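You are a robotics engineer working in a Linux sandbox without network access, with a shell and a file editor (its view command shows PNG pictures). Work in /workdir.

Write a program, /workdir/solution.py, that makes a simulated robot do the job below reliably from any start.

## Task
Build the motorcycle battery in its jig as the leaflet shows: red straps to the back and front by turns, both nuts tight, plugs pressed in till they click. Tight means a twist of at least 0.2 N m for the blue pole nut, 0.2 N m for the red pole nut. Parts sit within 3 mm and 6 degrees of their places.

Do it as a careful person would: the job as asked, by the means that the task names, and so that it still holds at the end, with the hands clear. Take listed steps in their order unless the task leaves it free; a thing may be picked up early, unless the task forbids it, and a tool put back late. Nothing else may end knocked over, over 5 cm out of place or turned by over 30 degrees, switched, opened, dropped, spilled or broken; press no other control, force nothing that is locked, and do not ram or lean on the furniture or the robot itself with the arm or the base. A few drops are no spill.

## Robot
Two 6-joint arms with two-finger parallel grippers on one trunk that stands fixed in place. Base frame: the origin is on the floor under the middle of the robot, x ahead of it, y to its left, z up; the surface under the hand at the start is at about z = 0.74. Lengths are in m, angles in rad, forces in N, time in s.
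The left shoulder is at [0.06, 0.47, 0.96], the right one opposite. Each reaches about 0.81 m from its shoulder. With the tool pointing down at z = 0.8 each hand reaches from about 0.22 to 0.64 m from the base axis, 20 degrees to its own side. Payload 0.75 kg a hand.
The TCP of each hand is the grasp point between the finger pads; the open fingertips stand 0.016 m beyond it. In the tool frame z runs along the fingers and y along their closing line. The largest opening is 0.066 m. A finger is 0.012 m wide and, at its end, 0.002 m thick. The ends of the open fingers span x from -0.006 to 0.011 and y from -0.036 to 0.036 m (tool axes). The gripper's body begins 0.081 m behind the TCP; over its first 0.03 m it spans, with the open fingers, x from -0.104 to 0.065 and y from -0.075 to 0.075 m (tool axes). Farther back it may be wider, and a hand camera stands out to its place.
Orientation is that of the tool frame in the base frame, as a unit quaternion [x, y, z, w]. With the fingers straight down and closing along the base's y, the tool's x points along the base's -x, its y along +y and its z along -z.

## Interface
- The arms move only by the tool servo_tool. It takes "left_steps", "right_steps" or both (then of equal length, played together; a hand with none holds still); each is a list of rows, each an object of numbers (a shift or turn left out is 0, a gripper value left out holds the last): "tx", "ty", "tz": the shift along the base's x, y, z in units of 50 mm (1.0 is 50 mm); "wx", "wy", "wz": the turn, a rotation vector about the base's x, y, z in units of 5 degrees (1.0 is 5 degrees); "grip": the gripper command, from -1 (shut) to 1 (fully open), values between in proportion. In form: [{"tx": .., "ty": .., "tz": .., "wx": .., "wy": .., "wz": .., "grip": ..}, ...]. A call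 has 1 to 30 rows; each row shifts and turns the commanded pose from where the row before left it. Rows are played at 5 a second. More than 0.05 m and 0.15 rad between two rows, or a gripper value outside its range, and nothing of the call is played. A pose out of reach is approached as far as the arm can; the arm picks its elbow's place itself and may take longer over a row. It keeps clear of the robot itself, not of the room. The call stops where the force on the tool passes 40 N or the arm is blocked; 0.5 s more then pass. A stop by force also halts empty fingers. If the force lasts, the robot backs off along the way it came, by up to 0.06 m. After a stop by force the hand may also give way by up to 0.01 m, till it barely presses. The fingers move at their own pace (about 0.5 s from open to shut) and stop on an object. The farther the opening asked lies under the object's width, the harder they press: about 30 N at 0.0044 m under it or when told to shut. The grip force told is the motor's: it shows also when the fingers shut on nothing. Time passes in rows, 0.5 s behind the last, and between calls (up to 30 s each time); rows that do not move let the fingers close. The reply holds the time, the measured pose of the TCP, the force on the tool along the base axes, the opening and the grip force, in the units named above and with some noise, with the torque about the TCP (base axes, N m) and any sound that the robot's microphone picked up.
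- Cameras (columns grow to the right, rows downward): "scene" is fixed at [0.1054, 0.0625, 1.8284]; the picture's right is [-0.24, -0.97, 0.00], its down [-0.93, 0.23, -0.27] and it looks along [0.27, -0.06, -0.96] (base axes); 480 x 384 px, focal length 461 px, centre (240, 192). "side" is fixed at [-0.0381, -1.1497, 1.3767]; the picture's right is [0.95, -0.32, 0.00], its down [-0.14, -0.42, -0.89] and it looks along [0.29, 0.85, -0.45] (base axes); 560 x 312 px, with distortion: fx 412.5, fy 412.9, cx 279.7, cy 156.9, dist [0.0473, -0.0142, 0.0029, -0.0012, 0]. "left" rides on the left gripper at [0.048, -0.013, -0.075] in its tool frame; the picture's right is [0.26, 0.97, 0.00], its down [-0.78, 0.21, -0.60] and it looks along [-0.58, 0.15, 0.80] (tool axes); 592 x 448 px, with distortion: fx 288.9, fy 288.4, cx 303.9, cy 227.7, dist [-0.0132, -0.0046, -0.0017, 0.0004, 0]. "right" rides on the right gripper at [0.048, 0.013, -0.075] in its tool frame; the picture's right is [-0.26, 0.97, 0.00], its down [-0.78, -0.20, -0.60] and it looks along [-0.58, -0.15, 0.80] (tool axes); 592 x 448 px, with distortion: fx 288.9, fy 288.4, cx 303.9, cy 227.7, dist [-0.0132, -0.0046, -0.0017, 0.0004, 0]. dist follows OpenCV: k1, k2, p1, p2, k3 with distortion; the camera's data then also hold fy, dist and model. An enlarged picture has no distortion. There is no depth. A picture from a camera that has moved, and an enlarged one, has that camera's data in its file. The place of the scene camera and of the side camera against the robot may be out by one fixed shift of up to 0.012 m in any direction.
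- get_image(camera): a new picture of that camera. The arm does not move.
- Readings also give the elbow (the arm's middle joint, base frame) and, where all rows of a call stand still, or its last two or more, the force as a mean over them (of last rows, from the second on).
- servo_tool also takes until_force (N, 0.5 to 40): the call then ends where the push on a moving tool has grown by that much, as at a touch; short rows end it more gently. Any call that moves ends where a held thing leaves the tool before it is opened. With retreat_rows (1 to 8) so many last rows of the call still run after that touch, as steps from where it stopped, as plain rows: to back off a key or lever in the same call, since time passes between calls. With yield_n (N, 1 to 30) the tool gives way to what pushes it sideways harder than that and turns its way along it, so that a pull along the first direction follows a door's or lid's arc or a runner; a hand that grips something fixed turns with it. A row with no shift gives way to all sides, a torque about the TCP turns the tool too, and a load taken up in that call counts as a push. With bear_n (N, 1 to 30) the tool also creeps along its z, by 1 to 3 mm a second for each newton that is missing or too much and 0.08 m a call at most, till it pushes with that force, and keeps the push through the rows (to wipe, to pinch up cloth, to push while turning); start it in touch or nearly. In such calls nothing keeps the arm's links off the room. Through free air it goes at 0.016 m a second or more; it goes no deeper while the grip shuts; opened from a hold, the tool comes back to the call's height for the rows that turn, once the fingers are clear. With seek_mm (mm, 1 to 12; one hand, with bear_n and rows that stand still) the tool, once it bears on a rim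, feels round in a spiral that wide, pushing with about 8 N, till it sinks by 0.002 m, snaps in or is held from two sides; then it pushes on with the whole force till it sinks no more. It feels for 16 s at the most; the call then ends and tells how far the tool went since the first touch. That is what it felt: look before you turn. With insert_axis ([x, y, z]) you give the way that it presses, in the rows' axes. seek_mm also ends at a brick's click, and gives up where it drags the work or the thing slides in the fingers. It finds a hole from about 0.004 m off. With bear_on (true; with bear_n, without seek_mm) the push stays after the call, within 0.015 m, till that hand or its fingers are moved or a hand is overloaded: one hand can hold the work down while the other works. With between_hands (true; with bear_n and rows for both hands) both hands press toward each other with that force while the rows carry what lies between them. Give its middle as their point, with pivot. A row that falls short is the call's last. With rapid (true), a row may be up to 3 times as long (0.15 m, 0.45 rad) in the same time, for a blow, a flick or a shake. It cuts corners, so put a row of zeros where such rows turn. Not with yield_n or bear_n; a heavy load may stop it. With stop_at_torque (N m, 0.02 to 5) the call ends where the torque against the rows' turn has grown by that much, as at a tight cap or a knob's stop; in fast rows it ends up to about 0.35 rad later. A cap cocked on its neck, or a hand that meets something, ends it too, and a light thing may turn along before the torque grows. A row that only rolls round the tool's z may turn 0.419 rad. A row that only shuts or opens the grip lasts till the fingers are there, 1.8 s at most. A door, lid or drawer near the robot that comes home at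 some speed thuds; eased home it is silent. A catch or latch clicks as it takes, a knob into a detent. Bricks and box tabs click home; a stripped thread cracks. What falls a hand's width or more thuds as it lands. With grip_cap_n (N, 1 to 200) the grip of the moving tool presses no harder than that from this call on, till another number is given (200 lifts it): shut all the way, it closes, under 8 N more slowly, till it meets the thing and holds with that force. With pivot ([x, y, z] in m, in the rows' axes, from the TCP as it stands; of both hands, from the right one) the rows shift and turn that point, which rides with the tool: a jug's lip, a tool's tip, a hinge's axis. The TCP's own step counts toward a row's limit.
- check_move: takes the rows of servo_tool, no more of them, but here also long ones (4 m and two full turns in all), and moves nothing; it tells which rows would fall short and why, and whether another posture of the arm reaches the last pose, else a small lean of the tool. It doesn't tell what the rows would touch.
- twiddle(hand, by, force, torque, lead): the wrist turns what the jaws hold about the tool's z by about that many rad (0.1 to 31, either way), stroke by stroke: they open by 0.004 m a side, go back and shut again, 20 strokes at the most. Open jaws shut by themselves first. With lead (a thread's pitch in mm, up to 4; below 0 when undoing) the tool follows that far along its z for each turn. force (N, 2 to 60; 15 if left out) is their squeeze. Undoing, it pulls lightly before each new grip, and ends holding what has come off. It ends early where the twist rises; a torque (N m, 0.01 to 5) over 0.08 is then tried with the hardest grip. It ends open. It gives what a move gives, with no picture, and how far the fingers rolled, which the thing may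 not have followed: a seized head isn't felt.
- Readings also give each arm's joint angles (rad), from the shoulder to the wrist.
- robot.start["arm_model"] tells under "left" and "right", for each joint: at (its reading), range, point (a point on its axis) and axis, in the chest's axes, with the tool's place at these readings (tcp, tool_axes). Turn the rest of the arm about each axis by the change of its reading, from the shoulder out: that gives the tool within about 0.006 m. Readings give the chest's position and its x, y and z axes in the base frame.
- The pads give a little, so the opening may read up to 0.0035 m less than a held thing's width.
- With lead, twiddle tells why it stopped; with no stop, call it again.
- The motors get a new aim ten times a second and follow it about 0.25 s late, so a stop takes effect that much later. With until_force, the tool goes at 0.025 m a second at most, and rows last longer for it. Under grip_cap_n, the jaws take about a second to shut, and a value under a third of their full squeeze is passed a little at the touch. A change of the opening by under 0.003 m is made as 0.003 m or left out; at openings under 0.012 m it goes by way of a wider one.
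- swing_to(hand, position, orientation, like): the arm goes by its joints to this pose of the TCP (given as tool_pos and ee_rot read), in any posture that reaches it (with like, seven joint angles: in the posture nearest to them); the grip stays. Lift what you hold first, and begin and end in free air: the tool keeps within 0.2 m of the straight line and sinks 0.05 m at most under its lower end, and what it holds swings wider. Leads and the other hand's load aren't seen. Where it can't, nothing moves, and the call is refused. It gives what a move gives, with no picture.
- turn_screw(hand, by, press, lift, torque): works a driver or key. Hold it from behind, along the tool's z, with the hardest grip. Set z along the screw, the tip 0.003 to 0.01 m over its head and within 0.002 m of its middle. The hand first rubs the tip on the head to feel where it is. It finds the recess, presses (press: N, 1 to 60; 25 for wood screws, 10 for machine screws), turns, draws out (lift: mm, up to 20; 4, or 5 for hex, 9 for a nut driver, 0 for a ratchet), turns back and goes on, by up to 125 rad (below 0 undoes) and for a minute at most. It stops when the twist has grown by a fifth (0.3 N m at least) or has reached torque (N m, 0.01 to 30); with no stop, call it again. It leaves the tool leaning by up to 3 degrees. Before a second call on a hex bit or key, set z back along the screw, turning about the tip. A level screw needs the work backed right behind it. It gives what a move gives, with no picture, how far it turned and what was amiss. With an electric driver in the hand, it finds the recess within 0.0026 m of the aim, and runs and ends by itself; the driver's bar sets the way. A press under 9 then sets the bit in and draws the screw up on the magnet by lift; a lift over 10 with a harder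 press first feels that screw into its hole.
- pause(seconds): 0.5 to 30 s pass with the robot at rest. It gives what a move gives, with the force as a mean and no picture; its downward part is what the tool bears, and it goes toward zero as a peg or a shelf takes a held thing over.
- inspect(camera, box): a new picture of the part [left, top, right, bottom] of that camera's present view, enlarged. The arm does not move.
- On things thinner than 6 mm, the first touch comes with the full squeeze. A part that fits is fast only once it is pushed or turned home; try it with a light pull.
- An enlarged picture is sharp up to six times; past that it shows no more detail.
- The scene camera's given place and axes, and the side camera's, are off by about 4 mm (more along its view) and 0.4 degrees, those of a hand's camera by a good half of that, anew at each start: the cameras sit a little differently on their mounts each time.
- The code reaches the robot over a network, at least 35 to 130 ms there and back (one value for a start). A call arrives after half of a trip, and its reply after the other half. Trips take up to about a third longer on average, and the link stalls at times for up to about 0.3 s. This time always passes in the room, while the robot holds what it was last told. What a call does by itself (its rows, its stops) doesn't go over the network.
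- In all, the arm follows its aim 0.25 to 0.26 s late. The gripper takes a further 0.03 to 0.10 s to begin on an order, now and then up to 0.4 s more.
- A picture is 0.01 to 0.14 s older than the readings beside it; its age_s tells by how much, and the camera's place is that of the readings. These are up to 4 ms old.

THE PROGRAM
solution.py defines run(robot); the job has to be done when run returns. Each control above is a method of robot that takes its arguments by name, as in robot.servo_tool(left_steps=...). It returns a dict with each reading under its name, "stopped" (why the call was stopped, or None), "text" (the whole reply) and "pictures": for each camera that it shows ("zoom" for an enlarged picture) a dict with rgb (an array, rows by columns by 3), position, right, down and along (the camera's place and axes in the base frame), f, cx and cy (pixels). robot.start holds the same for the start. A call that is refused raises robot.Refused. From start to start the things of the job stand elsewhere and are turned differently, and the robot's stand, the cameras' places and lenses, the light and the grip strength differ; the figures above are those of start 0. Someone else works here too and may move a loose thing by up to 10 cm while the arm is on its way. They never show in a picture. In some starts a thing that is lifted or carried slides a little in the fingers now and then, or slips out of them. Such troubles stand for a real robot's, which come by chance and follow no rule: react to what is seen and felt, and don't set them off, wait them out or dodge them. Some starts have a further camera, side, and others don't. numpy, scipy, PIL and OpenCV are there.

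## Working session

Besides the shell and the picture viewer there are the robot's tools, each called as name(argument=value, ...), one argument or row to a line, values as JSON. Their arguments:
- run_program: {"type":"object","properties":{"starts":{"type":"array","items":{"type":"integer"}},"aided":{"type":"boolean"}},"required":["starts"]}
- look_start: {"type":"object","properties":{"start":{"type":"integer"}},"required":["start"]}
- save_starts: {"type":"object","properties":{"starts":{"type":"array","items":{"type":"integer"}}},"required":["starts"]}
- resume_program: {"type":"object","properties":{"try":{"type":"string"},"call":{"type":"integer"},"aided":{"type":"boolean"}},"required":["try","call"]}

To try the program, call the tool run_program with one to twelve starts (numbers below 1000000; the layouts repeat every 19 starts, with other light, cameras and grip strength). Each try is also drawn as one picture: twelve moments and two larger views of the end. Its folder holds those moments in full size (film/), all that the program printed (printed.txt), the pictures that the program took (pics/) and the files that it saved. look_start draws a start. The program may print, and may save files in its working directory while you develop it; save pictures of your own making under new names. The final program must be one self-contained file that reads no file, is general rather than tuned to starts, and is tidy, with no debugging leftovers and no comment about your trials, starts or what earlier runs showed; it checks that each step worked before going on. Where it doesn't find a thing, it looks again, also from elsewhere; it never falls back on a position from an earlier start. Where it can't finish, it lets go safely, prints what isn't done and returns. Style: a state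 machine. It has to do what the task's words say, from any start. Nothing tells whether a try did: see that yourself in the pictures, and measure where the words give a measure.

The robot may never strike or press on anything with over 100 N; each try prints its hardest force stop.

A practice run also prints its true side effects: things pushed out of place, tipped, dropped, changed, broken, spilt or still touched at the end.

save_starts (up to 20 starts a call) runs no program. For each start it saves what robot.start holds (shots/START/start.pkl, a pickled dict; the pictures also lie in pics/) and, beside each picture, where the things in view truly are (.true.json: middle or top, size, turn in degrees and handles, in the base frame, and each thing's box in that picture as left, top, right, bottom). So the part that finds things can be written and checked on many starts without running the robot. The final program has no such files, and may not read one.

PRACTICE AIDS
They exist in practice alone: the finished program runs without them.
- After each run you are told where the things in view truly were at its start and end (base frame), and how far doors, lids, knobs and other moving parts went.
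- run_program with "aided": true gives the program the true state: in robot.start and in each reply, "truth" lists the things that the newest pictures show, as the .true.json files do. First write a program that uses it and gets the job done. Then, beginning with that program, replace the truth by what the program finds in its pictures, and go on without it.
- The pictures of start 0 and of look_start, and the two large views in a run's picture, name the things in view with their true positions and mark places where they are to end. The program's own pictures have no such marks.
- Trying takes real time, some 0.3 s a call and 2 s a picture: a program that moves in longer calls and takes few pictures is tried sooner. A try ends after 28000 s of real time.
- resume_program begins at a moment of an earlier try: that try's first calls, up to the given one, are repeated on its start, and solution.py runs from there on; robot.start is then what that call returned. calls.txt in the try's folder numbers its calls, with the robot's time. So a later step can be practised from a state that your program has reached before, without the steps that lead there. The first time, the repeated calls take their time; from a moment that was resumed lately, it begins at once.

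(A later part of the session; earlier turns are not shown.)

```bash
cd /workdir; cat src/s4_models.py src/s5_look.py
```

```text
# ---------------------------------------------------------------- what things look like

FINGERTIP = np.array([3.3, 0, 15.6]) * MM       # middle of the fingers' ends, in the tool's axes

# The case stands on the table with its front toward -x and the minus end toward +y.
CASE_X, CASE_Y, RIM, CASE_FLOOR = 36.75 * MM, 70.25 * MM, 107.5 * MM, 10.5 * MM
JIG_X, JIG_Y, JIG_TOP = 59.5 * MM, 99.5 * MM, 6 * MM
CELL_Y = (2.5 - np.arange(6)) * 23 * MM


@functools.lru_cache(32)
def finger_solids(opening):
    sections = ((15.6, -1.6, 8.3, 0, 1.6), (-32, -19, 20, 4, 24), (-50, -27, 27, 5, 26), (-80, -18, 18, 8, 26))
    return [Solid([(x * MM, side * (opening / 2 + y * MM), z * MM)
                   for z, x0, x1, y0, y1 in sections for x in (x0, x1) for y in (y0, y1)])
            for side in (-1, 1)]


def hand_shape(opening):
    """The outline of the fingertips as the hand's own camera sees it."""
    shape = Shape()
    for side in (-1, 1):
        back, front, outer, back_up, outer_up = (
            (x * MM, side * (opening / 2 + y * MM), z * MM) for x, y, z in
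            ((-1.6, 0, 15.6), (8.3, 0, 15.6), (8.3, 1.6, 15.6), (-11.6, 2.7, -13), (11.3, 9.9, -1.1)))
        shape.line(back, front, (0, side, -1), DARK, 10)
        shape.line(back, back_up, (0, side, 0), DARK, 16)
        shape.line(outer, outer_up, (-1, 0, 0), DARK, 12)
    return shape


def hand_shadow(opening):
    shape = Shape()
    for solid in finger_solids(opening):
        shape.add(solid)
    return shape


def case_shape():
    shape = Shape()
    shape.rectangle((-CASE_X, CASE_X), (-CASE_Y, CASE_Y), RIM, BRIGHT, (24, 46))
    for y in CELL_Y:
        shape.rectangle((-34.25 * MM, 34.25 * MM), (y - 10.25 * MM, y + 10.25 * MM), RIM, DARK, (14, 4))
    for x, y in itertools.product((-CASE_X, CASE_X), (-CASE_Y, CASE_Y)):
        shape.line((x, y, 0.032), (x, y, RIM), (-x, -y, 0), ANY, 20)
    shape.rectangle((-JIG_X, JIG_X), (-JIG_Y, JIG_Y), JIG_TOP, BRIGHT, (30, 50))
    for y, kind in ((53.5 * MM, BLUE), (-53.5 * MM, RED)):
        shape.circle(np.array([-CASE_X, y, 80.3 * MM]), 9.5 * MM, kind, 16, rot_y(np.pi / 2))
    shape.add(box((-CASE_X, -CASE_Y, 0), (CASE_X, CASE_Y, RIM)))
    shape.add(box((-JIG_X, -JIG_Y, 0), (JIG_X, JIG_Y, JIG_TOP)))
    for end in (-1, 1):
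        shape.add(box((-0.024, end * CASE_Y, 0), (0.024, end * (CASE_Y + 0.013), 0.026)))
        for y in (-0.043, 0.043):
            shape.add(box((end * CASE_X, y - 0.011, 0), (end * (CASE_X + 0.013), y + 0.011, 0.026)))
    return shape


# Every part has its origin in the middle of its foot. A group has its red strap toward +x.
STRAP_X, POST_TOP = 19 * MM, 141 * MM


def post_shape():
    """The brass end of a post, with the origin in its top."""
    shape = Shape()
    shape.body([polygon(0, 0, z * MM, r * MM, 20) for z, r in ((-13, 4), (-1.5, 4), (0, 3.1))], YELLOW, 1, (10, 1))
    shape.circle(np.zeros(3), 3.1 * MM, ANY, 12)
    return shape


def group_shape(post):
    """Post is +1 for one on the red strap, -1 for one on the grey strap, 0 for none."""
    shape = Shape((post_shape(), frame((post * STRAP_X, 0, POST_TOP)))) if post else Shape()
    shape.body([oblong((-32.8, 32.8), (-6.7, 6.7), z) * MM for z in (0, 90)], BLUE, (14, 0, 14, 0), 18)
    for y in ((-9, -7.3), (7.3, 9)):
        shape.body([oblong((-31, 31), y, z) * MM for z in (0, 87)], NOT_BLUE, (16, 0, 16, 0), 18)
    for side, lug in ((1, 5), (-1, 9)):
        layers = [oblong((side * 19 - 5.7 + c, side * 19 + 5.7 - c), (c - 7.7, 7.7 - c), z) * MM
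                  for z, c in ((96.6, 0), (107, 0), (108, 1))]
        shape.outline(layers, RED if side > 0 else ANY, 5, (4, 0))
        shape.add(Solid(layers))
        shape.add(box(np.array([side * 19 - 5, -lug, 86]) * MM, np.array([side * 19 + 5, lug, 97]) * MM))
    if post:
        shape.circle(np.array([post * STRAP_X, 0, 110 * MM]), 7.5 * MM, BRIGHT)
        shape.add(column(post * STRAP_X, 0, 7.5 * MM, 108 * MM, 110 * MM))
        shape.add(column(post * STRAP_X, 0, 4 * MM, 110 * MM, 128 * MM))
    return shape


COVER_TOP, RIDGE_TOP, RIDGE_X = 24 * MM, 36 * MM, 21 * MM


def cover_shape():
    """It lies as on the case: the ridge toward +x, the minus end toward +y."""
    shape = Shape()
    shape.body([oblong((-40.5, 40.5), (-74, 74), z) * MM for z in (0, 24)], DARK, (14, 24, 14, 24), 4)
    shape.rectangle((8 * MM, 34 * MM), (-74 * MM, 74 * MM), RIDGE_TOP, ANY, (4, 24))
    shape.add(box((8 * MM, -74 * MM, COVER_TOP), (34 * MM, 74 * MM, RIDGE_TOP)))
    for y in CELL_Y:
        shape.circle(np.array([RIDGE_X, y, RIDGE_TOP]), 5.2 * MM, DARK, 14)
    for end, kind in ((1, BLUE), (-1, RED)):
        shape.circle(np.array([-STRAP_X, end * CELL_Y[0], COVER_TOP]), 5.15 * MM, DARK, 14)
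        shape.circle(np.array([-STRAP_X, end * 34.4 * MM, COVER_TOP]), 9 * MM, kind)
    return shape


def ring_shape(radius, bore, height, kind):
    shape = Shape()
    shape.body([polygon(0, 0, z * MM, radius * MM, 32) for z in (0, height)], kind, 1, 4)
    for z in (0, height):
        shape.circle(z * MM * UP, radius * MM, ANY, 24)
        shape.circle(z * MM * UP, bore * MM, DARK, 24)
    return shape


def nut_shape(kind):
    """A twelve-sided head on a round collar."""
    shape = Shape()
    head = [polygon(0, 0, z * MM, 12.5 * MM, 12) @ rot_z(15 * DEG) for z in (4, 15)]
    shape.body(head, kind, 3, 4)
    shape.body([polygon(0, 0, z * MM, 8 * MM) for z in (0, 6)], ANY, 1, 3)
    for a, b in zip(head[1], np.roll(head[1], -1, 0)):
        shape.line(a, b, -(a + b) * (1, 1, 0), ANY, 3)
    shape.circle(np.zeros(3), 8 * MM, ANY, 24)
    for z in (0, 15):
        shape.circle(z * MM * UP, 4.2 * MM, DARK, 24)
    return shape


def plug_shape():
    shape = Shape()
    shape.body([polygon(0, 0, z * MM, r * MM, 32) for z, r in ((11, 8.8), (23.2, 8.8), (24, 8))], YELLOW, 1, (6, 0))
    shape.body([polygon(0, 0, z * MM, r * MM, 16) for z, r in ((0, 3.3), (3, 4.8), (14, 4.8))], ANY, 1, (2, 6))
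    for z, radius, count in ((24, 8, 24), (11, 8.8, 24), (0, 3.3, 12)):
        shape.circle(z * MM * UP, radius * MM, ANY, count)
    return shape


def leaflet_shape():
    """The origin is in the middle of its lower edge."""
    corners = np.array([(0, -210, 2), (0, 210, 2), (156, 210, 270), (156, -210, 270)]) * MM
    face = unit(np.array([-270, 0, 156]))
    shape = Shape()
    for a, b in zip(corners, np.roll(corners, -1, 0)):
        shape.line(a, b, corners.mean(0) - (a + b) / 2, BRIGHT, 40, (face, -face))
    shape.add(Solid([corners, corners * (1, 1, 0) + (0.002, 0, 0)]))
    return shape


CASE, LEAFLET, POST = case_shape(), leaflet_shape(), post_shape()

# What a part is supplied in: its foot's height there, and about that foot the holder and what hides the part.
Holder = namedtuple('Holder', 'height solid screen')
RACK = Holder(6 * MM, box((-0.04, -0.024, -0.006), (0.04, 0.024, 0.026)), box((-0.04, -0.011, -0.006), (0.04, 0.011, 0.07)))
TRAY = Holder(7 * MM, box((-0.02, -0.02, -0.007), (0.02, 0.02, 0.0105)), box((-0.02, -0.02, -0.007), (0.02, 0.02, 0.01)))


class Grip:
    """Where the fingertips take a part and how wide it is there; sizes are in mm and angles in degrees.

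    turns and slides: the ways in which a hand may hold it; squeeze: the force in N; pad: where, across
    the fingertip, it is held; swings: whether the part swings upright when it is held lightly there;
    by_ends: whether the fingers close along the part's upright axis.
    """

    def __init__(self, point, width, turns=range(0, 360, 15), slides=(0,), squeeze=200, pad=3.3, swings=False,
                 by_ends=False):
        self.point, self.width, self.squeeze = np.array(point) * MM, width * MM, squeeze
        self.holds = np.array(list(itertools.product(turns, slides))) * (DEG, MM)
        self.pad = np.r_[pad * MM, FINGERTIP[1:]]
        self.swings, self.by_ends = swings, by_ends

    def grasp(self, turn, slide, lean):
        """The tool's pose in the part's axes. A leaning finger puts its lower corner to the point."""
        R = hand_axes(turn, lean) @ rot_z(self.by_ends * np.pi / 2)
        corner = 0 if self.by_ends else 5 * MM * abs(np.sin(lean))
        return frame(self.point + (0, slide, corner) + 4.5 * MM * R[:, 2] * (1, 1, 0) - R @ self.pad, R)


BY_STRAPS = Grip((0, 0, 94.5), 49.6, (90, -90), swings=True)
BY_PLATES = Grip((0, 0, 66), 18, (0, 180))
SHUT = Grip((0, 0, 0), 0)

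# By how many degrees, and in how many directions, a part that is not round, and one that is, may be propped up.
LEANINGS = ((22, 4), (45, 8), (67, 12), (90, 12)), [(tilt, 1) for tilt in (22, 45, 67, 112, 135, 157)]


class Kind:
    """A sort of part; sizes are in mm and angles in degrees.

    mark: the colour and place of a patch by which it is first noticed; sides: how it may lie, as
    turns from upright; spin: see Shape.
    """

    def __init__(self, name, shape, grip, mark, sides=((0, 90, 0),), holder=None, spin=0):
        self.name, self.shape, self.grip, self.round = name, shape, grip, spin is not None
        self.colour, self.mark = mark[0], np.array(mark[1:]) * MM
        self.sure = 0.6 if self.round else 0.46        # the score from which a fit is trusted
        self.cloud = shape.cloud()
        self.middle = (self.cloud.min(0) + self.cloud.max(0)) / 2
        self.rests = [np.eye(4)] + [self.laid(side) for side in sides]
        self.leanings = [self.laid(rot_z(a)[:, 1] * tilt) for tilt, count in LEANINGS[self.round]
                         for a in np.arange(count) * 2 * np.pi / count]
        self.end_grip = Grip(self.middle / MM, 2 * self.middle[2] / MM, squeeze=grip.squeeze, by_ends=True)
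        self.holder, self.supplied = holder, Shape((shape, np.eye(4)))
        if holder:
            self.supplied.add(holder.screen)
        shape.spin = self.supplied.spin = spin * DEG if self.round else None

    def laid(self, turn):
        """The pose in which it touches the ground when it is turned from upright."""
        pose = frame(R=rot(np.array(turn) * DEG)) @ frame(-self.middle)
        return raised(pose, -apply(pose, self.cloud)[:, 2].min())

    def grip_at(self, pose):
        """A group that lies on its narrow side cannot be taken by its straps."""
        return BY_PLATES if self.grip is BY_STRAPS and abs(pose[2, 0]) > 0.7 else self.grip


MINUS, PLAIN, PLUS = (
    Kind(name, group_shape(post), BY_STRAPS, (RED, 19, 0, 104), ((90, 0, 0), (-90, 0, 0), (0, 90, 0), (0, -90, 0)), RACK, None)
    for name, post in (('minus end group', -1), ('plate group', 0), ('plus end group', 1)))
COVER = Kind('cover', cover_shape(), Grip((21, 0, 26.5), 26, (90, -90), (0, 23, -23, 46, -46)),
             (RED, -19, -34.4, 24), (), spin=None)
SEAL = Kind('seal', ring_shape(10.5, 4.5, 8, GREEN), Grip((0, 0, 2), 21, squeeze=9), (GREEN, 0, 0, 4))
BUSH = Kind('bush', ring_shape(8.5, 4.4, 9, YELLOW), Grip((0, 0, 2.5), 17), (YELLOW, 0, 0, 4.5))
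BLUE_NUT, RED_NUT = (
    Kind(name, nut_shape(colour), Grip((0, 0, 5), 24.2, pad=1), (colour, 0, 0, 10), ((0, 90, 0), (0, 180, 0)), spin=15)
    for name, colour in (('blue nut', BLUE), ('red nut', RED)))
PLUG = Kind('plug', plug_shape(), Grip((0, 0, 14.5), 17.6), (YELLOW, 0, 0, 17), ((0, 90, 0), (0, 180, 0)), TRAY)
GROUPS, NUTS = (MINUS, PLAIN, PLUS), (BLUE_NUT, RED_NUT)
KINDS = GROUPS + NUTS + (COVER, SEAL, BUSH, PLUG)


# ---------------------------------------------------------------- the leaflet's steps

COVER_SEAT = frame((0, 0, 101 * MM))
POST_END = CASE_FLOOR + POST_TOP
PITCH = 1.25 * MM
TIGHT = 0.33            # N m at the wrist, with a margin over what the leaflet asks
FIRM = 0.28             # this does as well if it is read several times, as when the fingers begin to slip

# seat: the part's place in the case's axes; entry: its height over the seat when it first meets
# what guides it; depth: how far it must sink from there to be in; catch: how far off it still goes in.
Step = namedtuple('Step', 'name kind seat entry depth catch')


def leaflet_steps(far_end):
    """The plugs go in from the far end of their row on, so that the hand never passes over one."""
    steps = [Step(f'{kind.name} in cell {cell + 1}', kind, frame((0, CELL_Y[cell], CASE_FLOOR), rot_z(cell % 2 * np.pi)),
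                  RIM - CASE_FLOOR, 6 * MM, 2 * MM)
             for kind, cell in ((MINUS, 0), (PLAIN, 2), (PLAIN, 4), (PLAIN, 1), (PLAIN, 3), (PLUS, 5))]
    steps.append(Step('cover', COVER, COVER_SEAT, 29 * MM, 6 * MM, 2 * MM))
    for kinds, height, depth in (((SEAL, SEAL), 125, 3.5), ((BUSH, BUSH), 133, 3.5), (NUTS, 142, 4)):
        steps += [Step(f'{kind.name} on the {pole} post', kind, frame((-STRAP_X, y, height * MM)),
                       POST_END - height * MM, depth * MM, 1.5 * MM)
                  for kind, pole, y in zip(kinds, ('minus', 'plus'), CELL_Y[[0, 5]])]
    return steps + [Step(f'plug in cell {cell + 1}', PLUG, frame((RIDGE_X, CELL_Y[cell], 126 * MM)), 11 * MM, 5 * MM, 1.7 * MM)
                    for cell in np.argsort(-far_end * CELL_Y)]


# ---------------------------------------------------------------- looking

class SceneCamera:
    def __init__(self, robot):
        self.robot, self.name = robot, 'scene'

    def camera(self):
        return told_pose(self.robot.start['pictures']['scene'])


def look(eye, points=None):
    """A picture from a hand or the scene camera, enlarged to these points if any are given."""
    whole = View(eye.robot.start['pictures'][eye.name], eye.camera())
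    if points is not None:
        u = np.clip(whole.pixels(np.reshape(points, (-1, 3))), 0, whole.size)
        half = whole.size / 2 * max(1 / 5, ((np.ptp(u, axis=0) + 24) / whole.size).max())
    if points is None or half[0] > 0.4 * whole.size[0]:
        picture = eye.robot.get_image(camera=eye.name)['pictures'][eye.name]
    else:
        middle = np.clip((u.min(0) + u.max(0)) / 2, half, whole.size - half)
        corners = [int(round(v)) for v in (*(middle - half), *(middle + half))]
        picture = eye.robot.inspect(camera=eye.name, box=corners)['pictures']['zoom']
    view = View(picture, eye.camera())
    if isinstance(eye, Arm):
        view.blockers.append((hand_shadow(eye.opening), eye.tool(), 1.2 * MM))
    return view


def around(shape, pose, spare):
    """Points that span a shape with some room to spare."""
    points = apply(pose, shape.rows[:, :3])
    return np.concatenate([points + spare * np.array(side) for side in itertools.product((-1, 1), repeat=3)])


def seen_from(arm, pose):
    """Covariance, in a thing's own axes, of where it shows given the doubt about the camera."""
    return carried(inverse(pose) @ frame(arm.camera()[:3, 3]), arm.camera_covariance())


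def resting(kind, pose, level, height, tilt, turn):
    """Covariance, in its own axes, of a part's pose from the doubts in mm and degrees along the world's."""
    return carried(frame(kind.middle, pose[:3, :3].T),
                   spread(np.array([level, level, height]) * MM, np.array([tilt, tilt, turn]) * DEG))


def refind(view, part, reach):
    """Fits a part near its pose. It is taken to lie as it did unless it clearly rests on something else."""
    flat, propped = (view.search(part.shape, [part.pose], resting(part.kind, part.pose, 6, height, tilt, 6), reach)
                     for height, tilt in ((1.2, 0.7), (6, 6)))
    ray = view.camera[:3, 3] - apply(propped.pose, part.kind.middle)
    sunk = max(TABLE - apply(propped.pose, part.kind.cloud)[:, 2].min(), 0)
    propped = propped._replace(pose=moved(propped.pose, ray / ray[2] * sunk))
    change = difference(propped.pose, flat.pose)
    if abs(change[2]) < 4 * MM and np.linalg.norm(change[3:5]) < 3 * DEG:
        return max(flat, propped, key=lambda fit: fit.evidence)._replace(pose=flat.pose)
    return propped._replace(evidence=propped.evidence - 3) if propped.score > flat.score + 0.1 else flat


def sort_group(view, part, kinds=GROUPS):
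    """Settles which of the groups a part is, by its post, and where its red strap is; tells whether it was right."""
    covariance = resting(part.kind, part.pose, 1, 1, 1, 1)

    def merit(kind, half_turns):
        pose = part.pose @ frame(R=rot_z(half_turns * np.pi))
        fit = view.fit(Part(kind, None, part.supplied).shape, pose, covariance, pose)
        return fit.evidence + 4 * (kind is part.kind and not half_turns)

    was = part.kind
    part.kind, half_turns = max(itertools.product(kinds, (0, 1)), key=lambda choice: merit(*choice))
    part.pose = part.pose @ frame(R=rot_z(half_turns * np.pi))
    return part.kind is was and not half_turns


def on_table(xs, ys, yaws):
    return [frame((x, y, TABLE), rot_z(yaw * DEG)) for x, y, yaw in itertools.product(xs, ys, yaws)]


def find_case(scene):
    level = spread((0.05, 0.05, 0.0005), (0.002, 0.002, 0.1))
    poses = on_table(np.arange(0.33, 0.7, 0.08), np.arange(-0.24, 0.33, 0.08), range(-24, 25, 8))
    rough = look(scene).search(CASE, poses, level, 0.05, count=8)
    return look(scene, around(CASE, rough.pose, 0.03)).search(CASE, [rough.pose], level, 0.03, count=6)


def find_leaflet(eye, case):
    view = look(eye)
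    view.blockers.append((CASE, case, 0))
    poses = on_table(case[0, 3] + np.arange(0.12, 0.35, 0.07), case[1, 3] + np.arange(-0.21, 0.22, 0.07), range(-27, 28, 3))
    return view.search(LEAFLET, poses, spread((0.05, 0.05, 0.002), (0.002, 0.01, 0.05)), 0.045, count=8)


def find_fingers(arm):
    """Measures how the camera sits on the hand from the fingertips in its picture; gives a score too."""
    shape, tool = hand_shape(arm.opening), arm.camera() @ inverse(arm.mount)
    view = look(arm, around(shape, tool, 2 * MM))
    view.blockers = []
    fit = view.search(shape, [tool], carried(frame(arm.mount[:3, 3]), spread(2.5 * MM, 0.25 * DEG)), 6 * MM)
    return fit.score, inverse(fit.pose) @ view.camera


def sight_case(arm, case):
    """Looks at the case and adds what that tells about the arm to its calibration."""
    if len(arm.sightings) < 2:
        view = look(arm)
        fit = view.search(CASE, [case], seen_from(arm, case), 0.07, np.arange(-9, 10, 3) * DEG, (0.93, 1, 1.07), 6)
    else:
        view = look(arm, around(CASE, case, 0))
        fit = view.search(CASE, [case], seen_from(arm, case), 0.03 if len(arm.sightings) < 5 else 0.015, count=4)
    if fit.score > 0.4:
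        camera = case @ inverse(fit.pose) @ view.camera
        covariance = carried(moved(case, -camera[:3, 3]), np.linalg.inv(fit.information + np.eye(6)))
        arm.sightings.append((arm.q, camera, covariance))
        arm.calibrate()


def lookouts(arm, case, aims, random):
    """Safe and easy poses of the tool in which its camera has one of the aims clear of the fingers."""
    sight = unit(np.array([-0.27, -0.1 * arm.side, 1]))
    for aim in aims:
        eye = np.array([random.uniform(0.18, case[0, 3] + 0.08), -arm.side * random.uniform(-0.15, 0.5),
                        random.uniform(0.97, 1.12)])
        ray, level = unit(aim - eye), rot_z(random.uniform(-1.7, 1.7))[:, 1]
        if np.linalg.norm(aim - eye) < 0.48 and ray[2] < -0.5:
            R = Rotation.align_vectors([ray, level], [sight, (0, 1, 0)], weights=(1000, 1))[0].as_matrix()
            tool = frame(eye - R @ arm.lens[:3, 3], R)
            if tool[2, 3] > 0.965 and tool[0, 3] > 0.2 and tool[2, 1] ** 2 < 0.4 and arm.strain(tool) < 0.7:
                yield tool


def calibration_poses(arm, case, random):
    """Yields, one after the other, the views of the case that tell most about the arm."""
    aim = case[:3, 3] + 0.07 * UP
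    poses = list(lookouts(arm, case, [aim] * 1700, random))
    senses = np.array([arm.sensitivity(arm.joints_for(tool)) for tool in poses])
    distances = np.array([np.linalg.norm(tool[:3, 3] - aim) for tool in poses])
    while poses:
        gain = np.linalg.slogdet(senses @ arm.doubt @ senses.transpose(0, 2, 1) + spread(0.6 * MM, 0.15 * DEG))[1]
        effort = [np.abs(difference(tool, arm.tool())[3:]).max() for tool in poses]
        best = np.argmax(gain - 0.4 * np.array(effort) - distances * (20 if len(arm.sightings) < 2 else 3))
        senses, distances = np.delete(senses, best, 0), np.delete(distances, best)
        yield poses.pop(best)


def survey_poses(arms, table, near, random):
    """Yields the arm and pose that best show what has not been seen yet, most of all near a point."""
    spots = table.case[:3, 3] + list(itertools.product(np.arange(-0.22, 0.33, 0.025), np.arange(-0.6, 0.6, 0.025), [0.01]))
    wanted = np.exp(-(np.linalg.norm((spots - near)[:, :2] / (0.25, 0.5), axis=1)) ** 2)
    choices, qualities = [], []
    for arm in arms:
        view = View(arm.robot.start['pictures'][arm.name])
        for tool in lookouts(arm, table.case, random.choice(spots, 2000), random):
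            if tool[2, 2] < -0.75:
                view.camera = tool @ arm.lens
                view.blockers = [(hand_shadow(MAX_OPENING), tool, 2 * MM), (CASE, table.case, 0.01), (LEAFLET, table.leaflet, 0)]
                steep = unit(view.camera[:3, 3] - spots)[:, 2]
                choices.append((arm, tool))
                qualities.append(view.sees(spots, 25) * np.clip((steep - 0.6) / 0.25, 0, 1))
    while True:
        best = np.argmax(np.dot(qualities, wanted))
        wanted *= 1 - 0.85 * qualities.pop(best)
        yield choices.pop(best)


def ways_to_lie(kind, level, in_pocket, propped):
    """Whether it is in its holder, its pose, how much that may be off in height and tilt, and how odd it is."""
    if in_pocket:
        yield True, frame((0, 0, TABLE + kind.holder.height)), 1, 0.5, 0
    for height in {TABLE, level if kind.round else TABLE}:
        for rest in kind.rests[in_pocket:]:
            yield False, raised(rest, height), 1, 0.5, 2 * bool(tilt_of(rest) or kind.holder)
        for rest in kind.leanings if propped else ():
            yield False, raised(rest, height), 4, 8, 5


def explanations(view, table, pixel, colour, level, propped):
    """For each kind and way of lying, the part that best explains a patch of colour, its fit and how odd it is."""
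    for kind in (kind for kind in KINDS if kind.colour == colour and kind not in (MINUS, PLUS)):
        in_pocket = bool(kind.holder) and table.has_pocket(
            kind.holder, view.on_level(pixel, TABLE + kind.holder.height + kind.mark[2]), kind.mark[0])
        for supplied, rest, height, tilt, oddness in ways_to_lie(kind, level, in_pocket, kind.round or kind in propped):
            mark = view.on_level(pixel, apply(rest, kind.mark)[2])
            if in_plain_view(view, mark):
                lever = np.linalg.norm((apply(rest, kind.cloud) - apply(rest, kind.mark))[:, :2], axis=1).max()
                count = 20 * np.sin(tilt_of(rest)) + 1 if kind.round else max(24, lever / MM)
                poses = [frame(mark, rot_z(yaw) @ rest[:3, :3]) @ frame(-kind.mark)
                         for yaw in np.linspace(0, 2 * np.pi, int(count), endpoint=False)]
                part = Part(kind, None, supplied)
                fit = view.search(part.shape, poses, resting(kind, rest, 6, height, tilt, 8), 7 * MM)
                part.pose = fit.pose
                yield part, fit, oddness


def in_plain_view(view, point):
    return (0.15 < point[0] < 0.85 and abs(point[1]) < 0.7 and unit(view.camera[:3, 3] - point)[2] > 0.45
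            and view.sees(point[None] + 3 * MM * np.r_[np.eye(3)[:2], -np.eye(3)[:2]], 8).all())


def scan(eye, table, missing, count):
    """Adds the missing parts that show from here to the table.

    The more views there have been before, the poorer the fits and the odder the poses that it admits.
    """
    def doubt(rival):
        part, fit, oddness = rival
        return oddness + 6 * (part.kind.round and part.kind not in missing()) - fit.evidence

    view = look(eye)
    fingers, relief = view.blockers, Relief(table.obstacles(), 3 * MM)
    size = 0.018 * view.focal[0] / (view.camera[2, 3] - TABLE)
    for colour in (RED, GREEN, BLUE, YELLOW):
        known = [apply(part.pose, part.kind.cloud) for part in table.parts if part.kind.round and part.kind.colour == colour]
        for pixel in view.patches(colour, size, known):
            if not any(kind.colour == colour for kind in missing()):
                break
            if table.explains(view, pixel, colour):
                continue
            view.blockers = fingers + table.blockers()
            propped = {PLAIN if kind in GROUPS else kind for kind in missing() if count > 1 and table.pockets}
            rivals = [rival for rival in explanations(view, table, pixel, colour, relief.level(view, pixel), propped)
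                      if rival[1].score > 0.3]
            if not rivals:
                continue
            first = min(rivals, key=doubt)[0]
            close = look(eye, around(first.shape, first.pose, 0.04 if first.kind is PLAIN else 0.012))
            close.blockers += table.blockers()
            part, fit, _ = min(((part, refind(close, part, 4 * MM), oddness)
                                for part, _, oddness in sorted(rivals, key=doubt)[:10]), key=doubt)
            part.pose = fit.pose
            if part.kind is PLAIN:
                kinds = [kind for kind in GROUPS if kind in missing()]
                posts = apply(part.pose, [(x, 0, POST_TOP) for x in (-STRAP_X, STRAP_X)])
                if not kinds or len(kinds) > 1 and not close.sees(posts).all():
                    continue
                sort_group(close, part, kinds)
            if fit.score > part.kind.sure - 0.01 * count and fit.evidence > 12 and part.kind in missing() and table.has_room_for(part):
                table.parts.append(part)
```

```bash
cd /workdir; cat src/s8_job.py; cat dev/w.py
```

```text
# ---------------------------------------------------------------- the job

class State(enum.Enum):
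    FIND_FIXTURES = enum.auto()
    CALIBRATE = enum.auto()
    SURVEY = enum.auto()
    CHOOSE = enum.auto()
    PUSH = enum.auto()
    PICK = enum.auto()
    SET_DOWN = enum.auto()
    FIT = enum.auto()
    CHECK = enum.auto()
    TIGHTEN = enum.auto()
    LOST = enum.auto()
    BLOCKED = enum.auto()
    FINISH = enum.auto()
    END = enum.auto()


class Job:
    """Each state is the method of its name, which gives the next state."""

    SETBACKS = 12           # allowed for any one step

    def __init__(self, robot):
        self.hands = [Hand(robot, 'left'), Hand(robot, 'right')]
        self.scene = SceneCamera(robot)
        self.random = np.random.default_rng(0)
        self.steps = leaflet_steps(1)       # those still to do
        self.table = None
        self.last_seen = None               # where to begin looking for what is missing
        self.move = None
        self.target = None                  # the present step's seat, as the working hand sees it
        self.felt_home = False
        self.setbacks = 0

    def setback(self, what, state):
        print(f'{self.steps[0].name}: {what}')
        self.setbacks += 1
        return state

    def missing(self):
        return (Counter(step.kind for step in self.steps)
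                - Counter(part.kind for part in self.table.parts if not part.fitted))

    def forget(self, part):
        self.last_seen = part.pose[:3, 3]
        self.table.parts.remove(part)

    def make_way_for(self, hand):
        for other in self.hands:
            if other is not hand:
                other.park()

    def goal(self, part):
        step = self.steps[0]
        return Stance(self.table, part, self.table.case @ step.seat, step.entry + 5 * MM, 6 * MM)

    def seen_seat(self, hand):
        """The shift and turn by which the battery shows off its known place from where a hand is."""
        if self.steps[0].kind in GROUPS + (COVER,):
            return hand.register(self.table, CASE, self.table.case)
        return hand.register(self.table, COVER.shape, self.table.case @ COVER_SEAT)

    def step_done(self):
        self.move.part.pose, self.move.part.fitted = self.table.case @ self.steps.pop(0).seat, True
        self.setbacks = 0
        return State.CHOOSE

    # States

    def find_fixtures(self):
        case = leaflet = Fit(None, 0.0, -np.inf, None)
        for sides in ((0.42, 0.42), (0.14, 0.42), (0.42, 0.14), (0.6, 0.6), (0.14, 0.14)):
            for hand, aside in zip(self.hands, sides):
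                hand.park(aside)
            case = max(case, find_case(self.scene), key=lambda fit: fit.score)
            if case.score > 0.35:
                leaflet = max(leaflet, find_leaflet(self.scene, case.pose), key=lambda fit: fit.evidence)
            if case.score > 0.55 and leaflet.evidence > 25:
                break
        if case.score < 0.35 or leaflet.evidence < 10:
            print('The case or the leaflet was not found.')
            return State.FINISH
        self.table, self.last_seen = Table(case.pose, leaflet.pose), case.pose[:3, 3] - (0.03, 0, 0)
        self.steps = leaflet_steps(-1 if case.pose[1, 3] > 0 else 1)
        return State.CALIBRATE

    def calibrate(self):
        for hand in self.hands:
            self.make_way_for(hand)
            lenses = []
            for tool in itertools.islice(calibration_poses(hand, self.table.case, self.random), 16):
                hand.travel(tool)
                sight_case(hand, self.table.case)
                if sum(score > 0.6 for score, _ in lenses) < 3:
                    lenses.append(find_fingers(hand))
                if len(hand.sightings) == 9:
                    break
            if len(hand.sightings) < 5:
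                print(f'The {hand.name} hand does not find the case.')
                return State.FINISH
            best = [lens for _, lens in sorted(lenses, key=lambda pair: -pair[0])[:3]]
            hand.lens = best[0] @ twist(np.median([untwist(inverse(best[0]) @ lens) for lens in best], axis=0))
        return State.SURVEY

    def survey(self):
        if self.move and self.move.arm:
            scan(self.move.arm, self.table, self.missing, 0)
        poses = survey_poses(self.hands, self.table, self.last_seen, self.random)
        for count in range(14):
            if not self.missing():
                break
            hand, tool = next(poses)
            self.make_way_for(hand)
            hand.travel(tool)
            if hand.opening < MAX_OPENING - 3 * MM:
                hand.grip(MAX_OPENING)
            scan(hand, self.table, self.missing, count)
            if self.missing() and count % 7 == 6:
                scan(self.scene, self.table, self.missing, count)
        if self.table.pockets is None:
            self.table.place_holders()
        return State.CHOOSE

    def choose(self):
        if not self.steps or self.setbacks > self.SETBACKS:
            return State.FINISH
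        parts = [part for part in self.table.parts if part.kind is self.steps[0].kind and not part.fitted]
        if parts and parts[0].on_thread:
            return State.TIGHTEN
        if not parts:
            for part in [part for part in self.table.parts if part.kind.colour == self.steps[0].kind.colour and not part.fitted]:
                self.forget(part)
            self.setbacks += 2
            return self.setback('no such part is in sight', State.SURVEY)
        self.move = plan(self.table, self.hands, parts, self.goal(parts[0]))
        if self.move.arm is None:
            for part in parts:
                self.forget(part)
            self.setbacks += 2
            return self.setback('no way to move the part', State.SURVEY)
        return State.PUSH if self.move.grip is SHUT else State.PICK

    def push(self):
        hand, part, reach = self.move.arm, self.move.part, self.move.reach
        self.make_way_for(hand)
        hand.rise()
        hand.grip(0, grip_cap_n=15)
        hand.approach(self.table, part.pose @ reach, 0.04)
        if hand.reach_down(part.pose @ reach):
            hand.go(self.move.target @ reach, 5 * MM, touching=True, until_force=18)
        hand.rise()
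        hand.grip(MAX_OPENING)
        self.forget(part)
        return self.setback('the part had to be pushed from where it lay', State.SURVEY)

    def pick(self):
        hand, part, grip, gap, reach = self.move.arm, self.move.part, self.move.grip, self.move.gap, self.move.reach
        self.make_way_for(hand)
        hand.rise()
        hand.grip(grip.width + gap)
        hand.approach(self.table, part.pose @ reach, 0.04)
        for other in self.table.neighbours(part) + [part]:
            view = hand.view_of(self.table, other.shape, other.pose, 0.012, [other])
            fit = refind(view, other, 0.012)
            found = fit.score > other.kind.sure * max(0.75, other.kind.round - 0.04 * self.setbacks)
            if found:
                other.pose = fit.pose
        if not found:
            self.forget(part)
            return self.setback('the part is not where it was', State.SURVEY)
        if part.kind in GROUPS and not sort_group(view, part):
            return self.setback('this is another group, or it stands the other way round', State.CHOOSE)
        if Stance(self.table, part, part.pose, gap=gap).effort(hand, grip, part.pose @ reach, 0.15) == np.inf:
            return self.setback('the part needs another hold', State.CHOOSE)
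        in_rack = part.supplied and part.kind.holder is RACK
        swings = grip.swings and tilt_of(part.pose) > 20 * DEG
        if not (hand.reach_down(part.pose @ reach) and hand.close_on(
                part, reach if grip.swings else self.move.grasp, grip.width, LIGHT if swings else grip.squeeze)):
            hand.grip(grip.width + gap)
            hand.lift(0.04)
            part.failures.append((hand, self.move.lean))
            return self.setback('the fingers missed the part', State.CHOOSE)
        if swings:
            hand.swing_up(self.move.grasp)
        hand.lift(0.042 if in_rack else 0.028)
        if in_rack:
            hand.draw_out(self.table)
        return State.FIT if self.move.last else State.SET_DOWN

    def set_down(self):
        """Stands the held part on the table: at the planned spot, or else wherever that is easiest."""
        hand, part = self.move.arm, self.move.part

        def effort(spot):
            return spot.effort(hand, self.move.grip, spot.pose @ inverse(hand.hold), 0.2) + 5 * tilt_of(spot.pose)

        spot = None if self.move.last else Stance(self.table, part, self.move.target)
        if spot:
            hand.approach(self.table, spot.pose @ inverse(hand.hold), 0.04)
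        hand.inspect_hold()
        if spot is None or effort(spot) == np.inf:
            spot = min((spot for rest in part.kind.rests for spot in self.table.free_spots(part, rest)), key=effort)
            hand.approach(self.table, spot.pose @ inverse(hand.hold), 0.04)
        tool = spot.pose @ inverse(hand.hold)
        hand.go(raised(tool, 0.01), 0.006)
        hand.align(raised(tool, 0.01), allow(3, 3, 1, 5), hand.foot(), 3)
        hand.lower(tool, -8 * MM, 4, 1.5 * MM, 0.5 * MM)
        hand.release()
        part.pose = moved(spot.pose, (part.pose - spot.pose)[:3, 3] * (1, 1, 0))
        return State.CHOOSE

    def fit(self):
        step, hand, part = self.steps[0], self.move.arm, self.move.part
        self.target, self.felt_home, hand.clicked = self.move.target, False, False

        def in_reach():
            return self.goal(part).effort(hand, self.move.grip, self.move.target @ inverse(hand.hold), 0.25) < np.inf

        for attempt in range(3):
            if attempt:
                hand.lift(0.025)
            elif in_reach():
                hand.approach(self.table, self.move.target @ inverse(hand.hold), step.entry + 0.028)
            hand.inspect_hold()
            if not in_reach():
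                return self.setback('the part has slid too far in the fingers', State.SET_DOWN)
            shown = self.seen_seat(hand)
            self.target = shown @ self.move.target
            if step.kind in NUTS + (SEAL, BUSH):
                self.target = moved(self.target, hand.post_shift(self.table, raised(self.target, step.entry)))
            if hand.enter(self.target, step):
                break
        else:
            hand.lift(0.025)
            part.failures.append((hand, self.move.lean))
            return self.setback('the part does not go in', State.SET_DOWN)
        if step.kind is PLUG:
            hand.push_till_click(self.target @ inverse(hand.hold))
            self.felt_home = hand.clicked
        elif step.kind not in NUTS:
            self.felt_home = hand.push_home(self.target) < 3.5 * MM
        hand.release()
        if step.kind is PLUG and not hand.clicked:
            hand.press(apply(part.pose, 24 * MM * UP))
            hand.grip(0.04)
        return State.CHECK

    def check(self):
        """Looks whether the part sits at its seat, or a nut on the start of its thread."""
        step, hand, part = self.steps[0], self.move.arm, self.move.part
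        if not (self.felt_home or step.kind in NUTS):
            self.target = self.seen_seat(hand) @ self.move.target
        view = hand.view_of(self.table, part.shape, part.pose, 0.012, [part] + [
            other for other in self.table.parts if other.kind in GROUPS and step.kind not in GROUPS])
        released = max((part.pose - self.target)[2, 3], 0)
        poses = [raised(self.target, h) for h in np.arange(0, released + 4 * MM, 4 * MM)]
        fit = view.search(part.shape, poses, resting(part.kind, self.target, 1.2, 3, 2, 1.5), 3 * MM)
        height = (fit.pose - self.target)[2, 3]
        if fit.score < 0.75 * part.kind.sure and not self.felt_home:
            self.forget(part)
            return self.setback('the part is not at its seat', State.SURVEY)
        part.pose = raised(self.table.case @ step.seat, height)
        if step.kind in NUTS:
            part.on_thread = True
            return State.TIGHTEN
        if hand.clicked if step.kind is PLUG else self.felt_home or height < (8 if step.kind in GROUPS else 2.5) * MM:
            return self.step_done()
        return self.setback('the part is not home', State.CHOOSE)

    def tighten(self):
        step, nut, grip = self.steps[0], self.move.part, self.move.grip
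        stroke = best_stroke(self.table, self.hands, nut)
        if stroke is None:
            print('No hand can turn the nut.')
            return State.FINISH
        hand, lean, first, last = stroke
        self.make_way_for(hand)
        hand.rise()
        hand.grip(grip.width + 9 * MM)
        hand.approach(self.table, nut.pose @ grip.grasp(first, 0, lean), 0.035)
        seat = self.seen_seat(hand) @ self.table.case @ step.seat

        def find_nut():
            view = hand.view_of(self.table, nut.shape, raised(seat, 5 * MM), 0.01, self.table.parts)
            return view.search(nut.shape, [raised(seat, h * MM) for h in (8, 4, 0)],
                               resting(nut.kind, seat, 1.2, 2, 1.5, 1), 3 * MM)

        fit = find_nut()
        if fit.score < 0.75 * nut.kind.sure:
            self.forget(nut)
            return self.setback('the nut is not on its post', State.SURVEY)
        height = (fit.pose - seat)[2, 3]
        nut.pose = frame(fit.pose[:3, 3], nut.pose[:3, :3])
        tight = hand.reach_down(nut.pose @ grip.grasp(first, 0, lean)) and hand.screw_on(nut, lean, first, last, height)
        hand.grip(grip.width + 9 * MM)
        hand.lift(0.035)
        seat = self.seen_seat(hand) @ self.table.case @ step.seat
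        height = (find_nut().pose - seat)[2, 3]
        nut.pose = raised(self.table.case @ step.seat, height)
        if tight and height < 3.5 * MM:
            return self.step_done()
        nut.on_thread = height < 6 * MM or self.setbacks % 2 == 0
        return self.setback('the nut is not tight', State.CHOOSE)

    def lost(self):
        """The fingers may have caught the part elsewhere, so they open before the hand moves."""
        hand, part = self.move.arm, self.move.part
        if hand.part is None:
            hand.grip(self.move.grip.width + 9 * MM)
            return self.setback('the fingers slipped off', State.CHOOSE)
        hand.release()
        if self.move.last and np.linalg.norm((part.pose - self.move.target)[:2, 3]) < 0.02:
            return self.setback('the part slipped from the fingers over its seat', State.CHECK)
        self.forget(part)
        return self.setback('the part slipped from the fingers', State.SURVEY)

    def blocked(self):
        hand, part = self.move.arm, self.move.part
        part.failures.append((hand, self.move.lean))
        self.move = self.move._replace(last=True)
        if hand.part and self.setbacks > self.SETBACKS + 2:
            hand.lower(hand.tool(), TABLE - hand.held_pose()[2, 3], 5)
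            hand.release()
        return self.setback('the hand did not get there', State.SET_DOWN if hand.part else State.CHOOSE)

    def finish(self):
        for hand in sorted(self.hands, key=lambda hand: bool(hand.parked)):
            hand.park()
        print('Not done: ' + ', '.join(step.name for step in self.steps) if self.steps else 'The battery is built.')
        return State.END


def run(robot):
    job, state = Job(robot), State.FIND_FIXTURES
    while state is not State.END:
        try:
            state = getattr(job, state.name.lower())()
        except Lost:
            state = State.LOST
        except Blocked:
            state = State.BLOCKED

# ---- dev only
import resource, pickle, time, sys, re, glob, traceback
np.set_printoptions(precision=4, suppress=True, linewidth=200)
REC=[]; NPIC=[0]; LOG=[None]; JOB=[None]
def note(*a):
    if LOG[0]: LOG[0].f.write('# '+' '.join(map(str,a))+'\n'); LOG[0].f.flush()
def mmdeg(d): return np.r_[np.round(d[:3]*1000,1),np.round(d[3:]/DEG,1)]
def draw(view,shape,pose):
    im=np.uint8(view.image*255); rows=shape.rows[view.showing(shape,pose)]
    for p in view.pixels(apply(pose,rows[:,:3])): cv2.circle(im,tuple(np.int32(np.round(p*16))),14,(255,0,255),-1,cv2.LINE_AA,4)
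    return im
def short(t):
    for a,b in(('the force on the tool changed by as much as was asked','force'),("; the commanded pose now lies on the row's line, as far along as the tool got",''),(r' \((left|right) hand\)',''),('; the commanded pose is now the measured one','')): t=re.sub(a,b,t)
    return t[:400]
class Logged:
    def __init__(s,robot): s.r=robot; s.start=robot.start; s.Refused=robot.Refused; s.f=open('log.txt','w'); s.n=0; s.last=None; LOG[0]=s
    def __getattr__(s,name):
        def call(**k):
            s.n+=1
            rep=getattr(s.r,name)(**k)
            if 'truth' in rep and rep.get('pictures'): s.last=rep['truth']
            h='left' if 'left_steps' in k or k.get('hand')=='left' else 'right'
            kk=' '.join('%s=%s'%(a[:7],b) for a,b in k.items() if not a.endswith('_steps') and a!='pivot')
            if h+'_steps' in k:
                rows=k[h+'_steps']; tot=[sum(r.get(a,0) for r in rows)*m for a,m in zip(('tx','ty','tz','wx','wy','wz'),(50,50,50,5,5,5))]
                kk+=' g%.2f'%rows[0]['grip'] if 'grip' in rows[0] else ' %dx%s'%(len(rows),np.round(tot,1).tolist())
                extra=short(' '.join(l for l in rep['text'].split('\n') if not l.startswith(('left_','right_','time_s','chest')) and 'joints allow' not in l))
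                s.f.write('%d %.0f %s %s | %s F%s T%s o%.1f | %s | q%s\n'%(s.n,rep['time_s'],h[0],kk,np.round(np.array(rep[h+'_tool_pos'])*1000,1).tolist(),rep[h+'_contact_force'],rep[h+'_torque'][2],rep[h+'_opening']*1000,extra,rep[h+'_joint angles']))
                if 'crack' in extra or 'out of reach' in extra or 'blocked' in extra or '40' in extra: print('  !',s.n,extra[:150])
            s.f.flush()
            return rep
        return call
NAMES={MINUS:'minus end group',PLAIN:'small plate group',PLUS:'plus end group',COVER:'small battery cover',SEAL:'post seal',BUSH:'terminal bush',BLUE_NUT:'blue pole nut',RED_NUT:'red pole nut',PLUG:'filler plug'}
def true_of(kind,pose):
    T=[t for t in LOG[0].last or [] if t['name']==NAMES[kind]]; m=apply(pose,kind.middle)
    if not T: return ''
    t=min(T,key=lambda t:np.linalg.norm(t['centre']-m)); return 'true %s tilt %s off %s'%(t['centre'],t['tilt'],np.round((m-t['centre'])*1000))
_search=View.search
def _logged_search(view,shape,poses,covariance,*a,**k):
    fit=_search(view,shape,poses,covariance,*a,**k)
    f=sys._getframe(1); who=f.f_code.co_name
    while who in('<genexpr>','refind'): f=f.f_back; who=f.f_code.co_name
    if who=='explanations' or who=='scan' and fit.score<0.5 or who in('sight_case','find_fingers') and fit.score>0.5: 
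        if who not in('explanations','scan'): note(who,'%.2f'%fit.score,mmdeg(difference(fit.pose,poses[0])))
        return fit
    kind=([q for q in KINDS if shape in(q.shape,q.supplied)]+[None])[0]
    NPIC[0]+=1; t='%03d %s %s %.2f %d'%(NPIC[0],who,kind.name if kind else '',fit.score,max(fit.evidence,-99))
    note(t,mmdeg(difference(fit.pose,poses[0])),true_of(kind,fit.pose) if kind else '')
    im=draw(view,shape,fit.pose); cv2.putText(im,t,(4,18),0,0.7,(0,0,0),4); cv2.putText(im,t,(4,18),0,0.7,(255,255,0),2)
    cv2.imwrite('f%03d.jpg'%NPIC[0],im[...,::-1],[1,80])
    if not hasattr(view,'jpg'): view.jpg=cv2.imencode('.jpg',np.uint8(view.image*255+.5),[1,97,cv2.IMWRITE_JPEG_SAMPLING_FACTOR,cv2.IMWRITE_JPEG_SAMPLING_FACTOR_444])[1]
    hand=JOB[0].move.arm if JOB[0] and JOB[0].move and JOB[0].move.arm else None
    REC.append(dict(tag=t,jpg=view.jpg,focal=view.focal,centre=view.centre,camera=view.camera,tool=hand and hand.tool(),opening=hand and hand.opening,expected=poses[0],covariance=covariance,pose=fit.pose))
    return fit
View.search=_logged_search
def _wrap(cls,name,show):
    old=getattr(cls,name)
    def new(self,*a,**k):
        r=old(self,*a,**k); note(name,show(self,r,*a)); return r
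    setattr(cls,name,new)
_wrap(Hand,'tap',lambda s,r,t,st,i:'%s aim %s entry %.1f'%(np.round(r*1000,1),np.round((t-JOB[0].target)[:2,3]*1000,1),st.entry*1000))
_wrap(Hand,'push_home',lambda s,r,*a:'%.1f %s'%(r*1000,s.clicked))
_wrap(Hand,'push_till_click',lambda s,r,t:'%.1f %s'%(s.offset(t)[2]*1000,s.clicked))
_wrap(Hand,'reach_down',lambda s,r,t:'%s %s'%(r,np.round(s.offset(t)*1000,1)))
_wrap(Hand,'screw_on',lambda s,r,n,l,a,b,h:'%s lean %d %.1f..%.1f h %.1f'%(r,l/DEG,a,b,h*1000))
class Saver(pickle.Pickler):
    def persistent_id(s,o): return 'robot' if isinstance(o,Logged) else o.name if isinstance(o,Kind) else None
    def reducer_override(s,o):
        if isinstance(o,type) and o.__module__ not in sys.modules or isinstance(o,type) and globals().get(o.__name__) is o and o.__name__ in('Job','Hand','SceneCamera','Table','Part','Step','Move','State'): return eval,('0#'+o.__name__,)
        return NotImplemented
class Loader(pickle.Unpickler):
    def persistent_load(s,i): return LOG[0] if i=='robot' else [k for k in KINDS if k.name==i][0]
    def find_class(s,m,n): return (lambda t:globals()[t[2:]]) if n=='eval' else super().find_class(m,n)
def checkpoint(job,state):
    r=LOG[0]; start=dict(r.start,pictures={h:dict(p,rgb=np.broadcast_to(np.uint8(0),p['rgb'].shape).shape) for h,p in r.start['pictures'].items()})
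    with open('ck%04d.pkl'%r.n,'wb') as f: Saver(f).dump((r.n,start,job,state.name))
def restore(path):
    n,start,job,name=Loader(open(path,'rb')).load()
    for p in start['pictures'].values(): p['rgb']=np.zeros(p['rgb'],np.uint8)
    if LOG[0]: LOG[0].n=n; LOG[0].start=start
    return job,State[name],start
RESUME=None; STOP=None
def run(robot):
    robot=Logged(robot); t0=time.time(); counts=Counter()
    job,state=restore(RESUME)[:2] if RESUME else (Job(robot),State.FIND_FIXTURES); JOB[0]=job
    try:
        while state is not State.END:
            if state in(State.CHOOSE,State.SURVEY,State.TIGHTEN,State.FIT,State.CALIBRATE): checkpoint(job,state)
            if STOP and STOP(job,state): break
            note('==',robot.n,state.name,job.steps[0].name if job.steps else '','%.0fs cpu %.0f %dMB'%(time.time()-t0,time.process_time(),resource.getrusage(0).ru_maxrss/1024)); was=state; counts[state.name]+=1
            try: state=getattr(job,state.name.lower())()
            except (Lost,Blocked) as e: note('raised',repr(e)); state=State.LOST if isinstance(e,Lost) else State.BLOCKED
            if was is State.CHOOSE and state in(State.PICK,State.PUSH): m=job.move; note('move',m.arm.name,'lean %d cost %.1f'%(m.lean/DEG,m.cost),m.last,'tilt %d'%(tilt_of(m.part.pose)/DEG),'ends'*m.grip.by_ends,'wide'*bool(m.gap>0.013),m.part.pose[:3,3],m.target[:3,3])
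            if was is State.CALIBRATE:
                for a in job.hands: note(a.name,len(a.sightings),'rms',np.round(np.std([difference(c,a.camera(q)) for q,c,_ in a.sightings],0)*1000,2),np.round(a.lens[:3,3]*1000,1))
            if was is State.SURVEY: note('missing',{k.name:n for k,n in job.missing().items()})
    finally:
        pickle.dump(dict(rec=REC),open('data.pkl','wb')); print(dict(counts),'%.0f s'%(time.time()-t0))
_setback=Job.setback
def _logged_setback(s,what,state): note('SETBACK',what); s.setbacks+=1; return state
Job.setback=_logged_setback
INJECT=None; DICE=np.random.default_rng()
_close_on=Hand.close_on; _servo=Hand.servo
def _inj_close(s,part,*a):
    ok=_close_on(s,part,*a); s.budget=INJECT(JOB[0],part) if ok and INJECT else None
    return ok
def _inj_servo(s,rows,**k):
    if s.part is not None and getattr(s,'budget',None) is not None:
        for i,r in enumerate(rows):
            s.budget-=0.05*np.linalg.norm([r.get(a,0) for a in('tx','ty','tz')])
            if s.budget<0:
                s.budget=None; rows=[dict(r) for r in rows[:i+2]]; rows[i]['grip']=min(1,2*(s.opening+0.005)/MAX_OPENING-1)
                _servo(s,rows,**k); _servo(s,[{'grip':-1}]); s.lag=np.zeros(6)
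                note('DROP',s.part.kind.name,np.round(s.held_pose()[:3,3]-JOB[0].table.case[:3,3],3)); raise Lost
    return _servo(s,rows,**k)
Hand.close_on=_inj_close; Hand.servo=_inj_servo
_lost=Job.lost
def _logged_lost(job):
    hand,part=job.move.arm,job.move.part; r=_lost(job); p=part.pose[:3,3]
    v=look(job.scene,p*(1,1,0)+np.array([(-.16,-.16,.74),(.16,.16,.74),(-.16,.16,.74),(.16,-.16,.74)])); NPIC[0]+=1
    cv2.imwrite('f%03d.jpg'%NPIC[0],np.uint8(v.image*255)[...,::-1]); T=[t for t in LOG[0].last or [] if t['name']==NAMES[part.kind]]
    T=sorted(T,key=lambda t:(t['tilt']<3,np.linalg.norm((t['centre']-p)[:2])))[:1]
    text='lost f%d '%NPIC[0]+' '.join('%s tilt %s'%(np.round(t['centre']-job.table.case[:3,3],3),t['tilt']) for t in T); note(text)
    return r
Job.lost=_logged_lost
```

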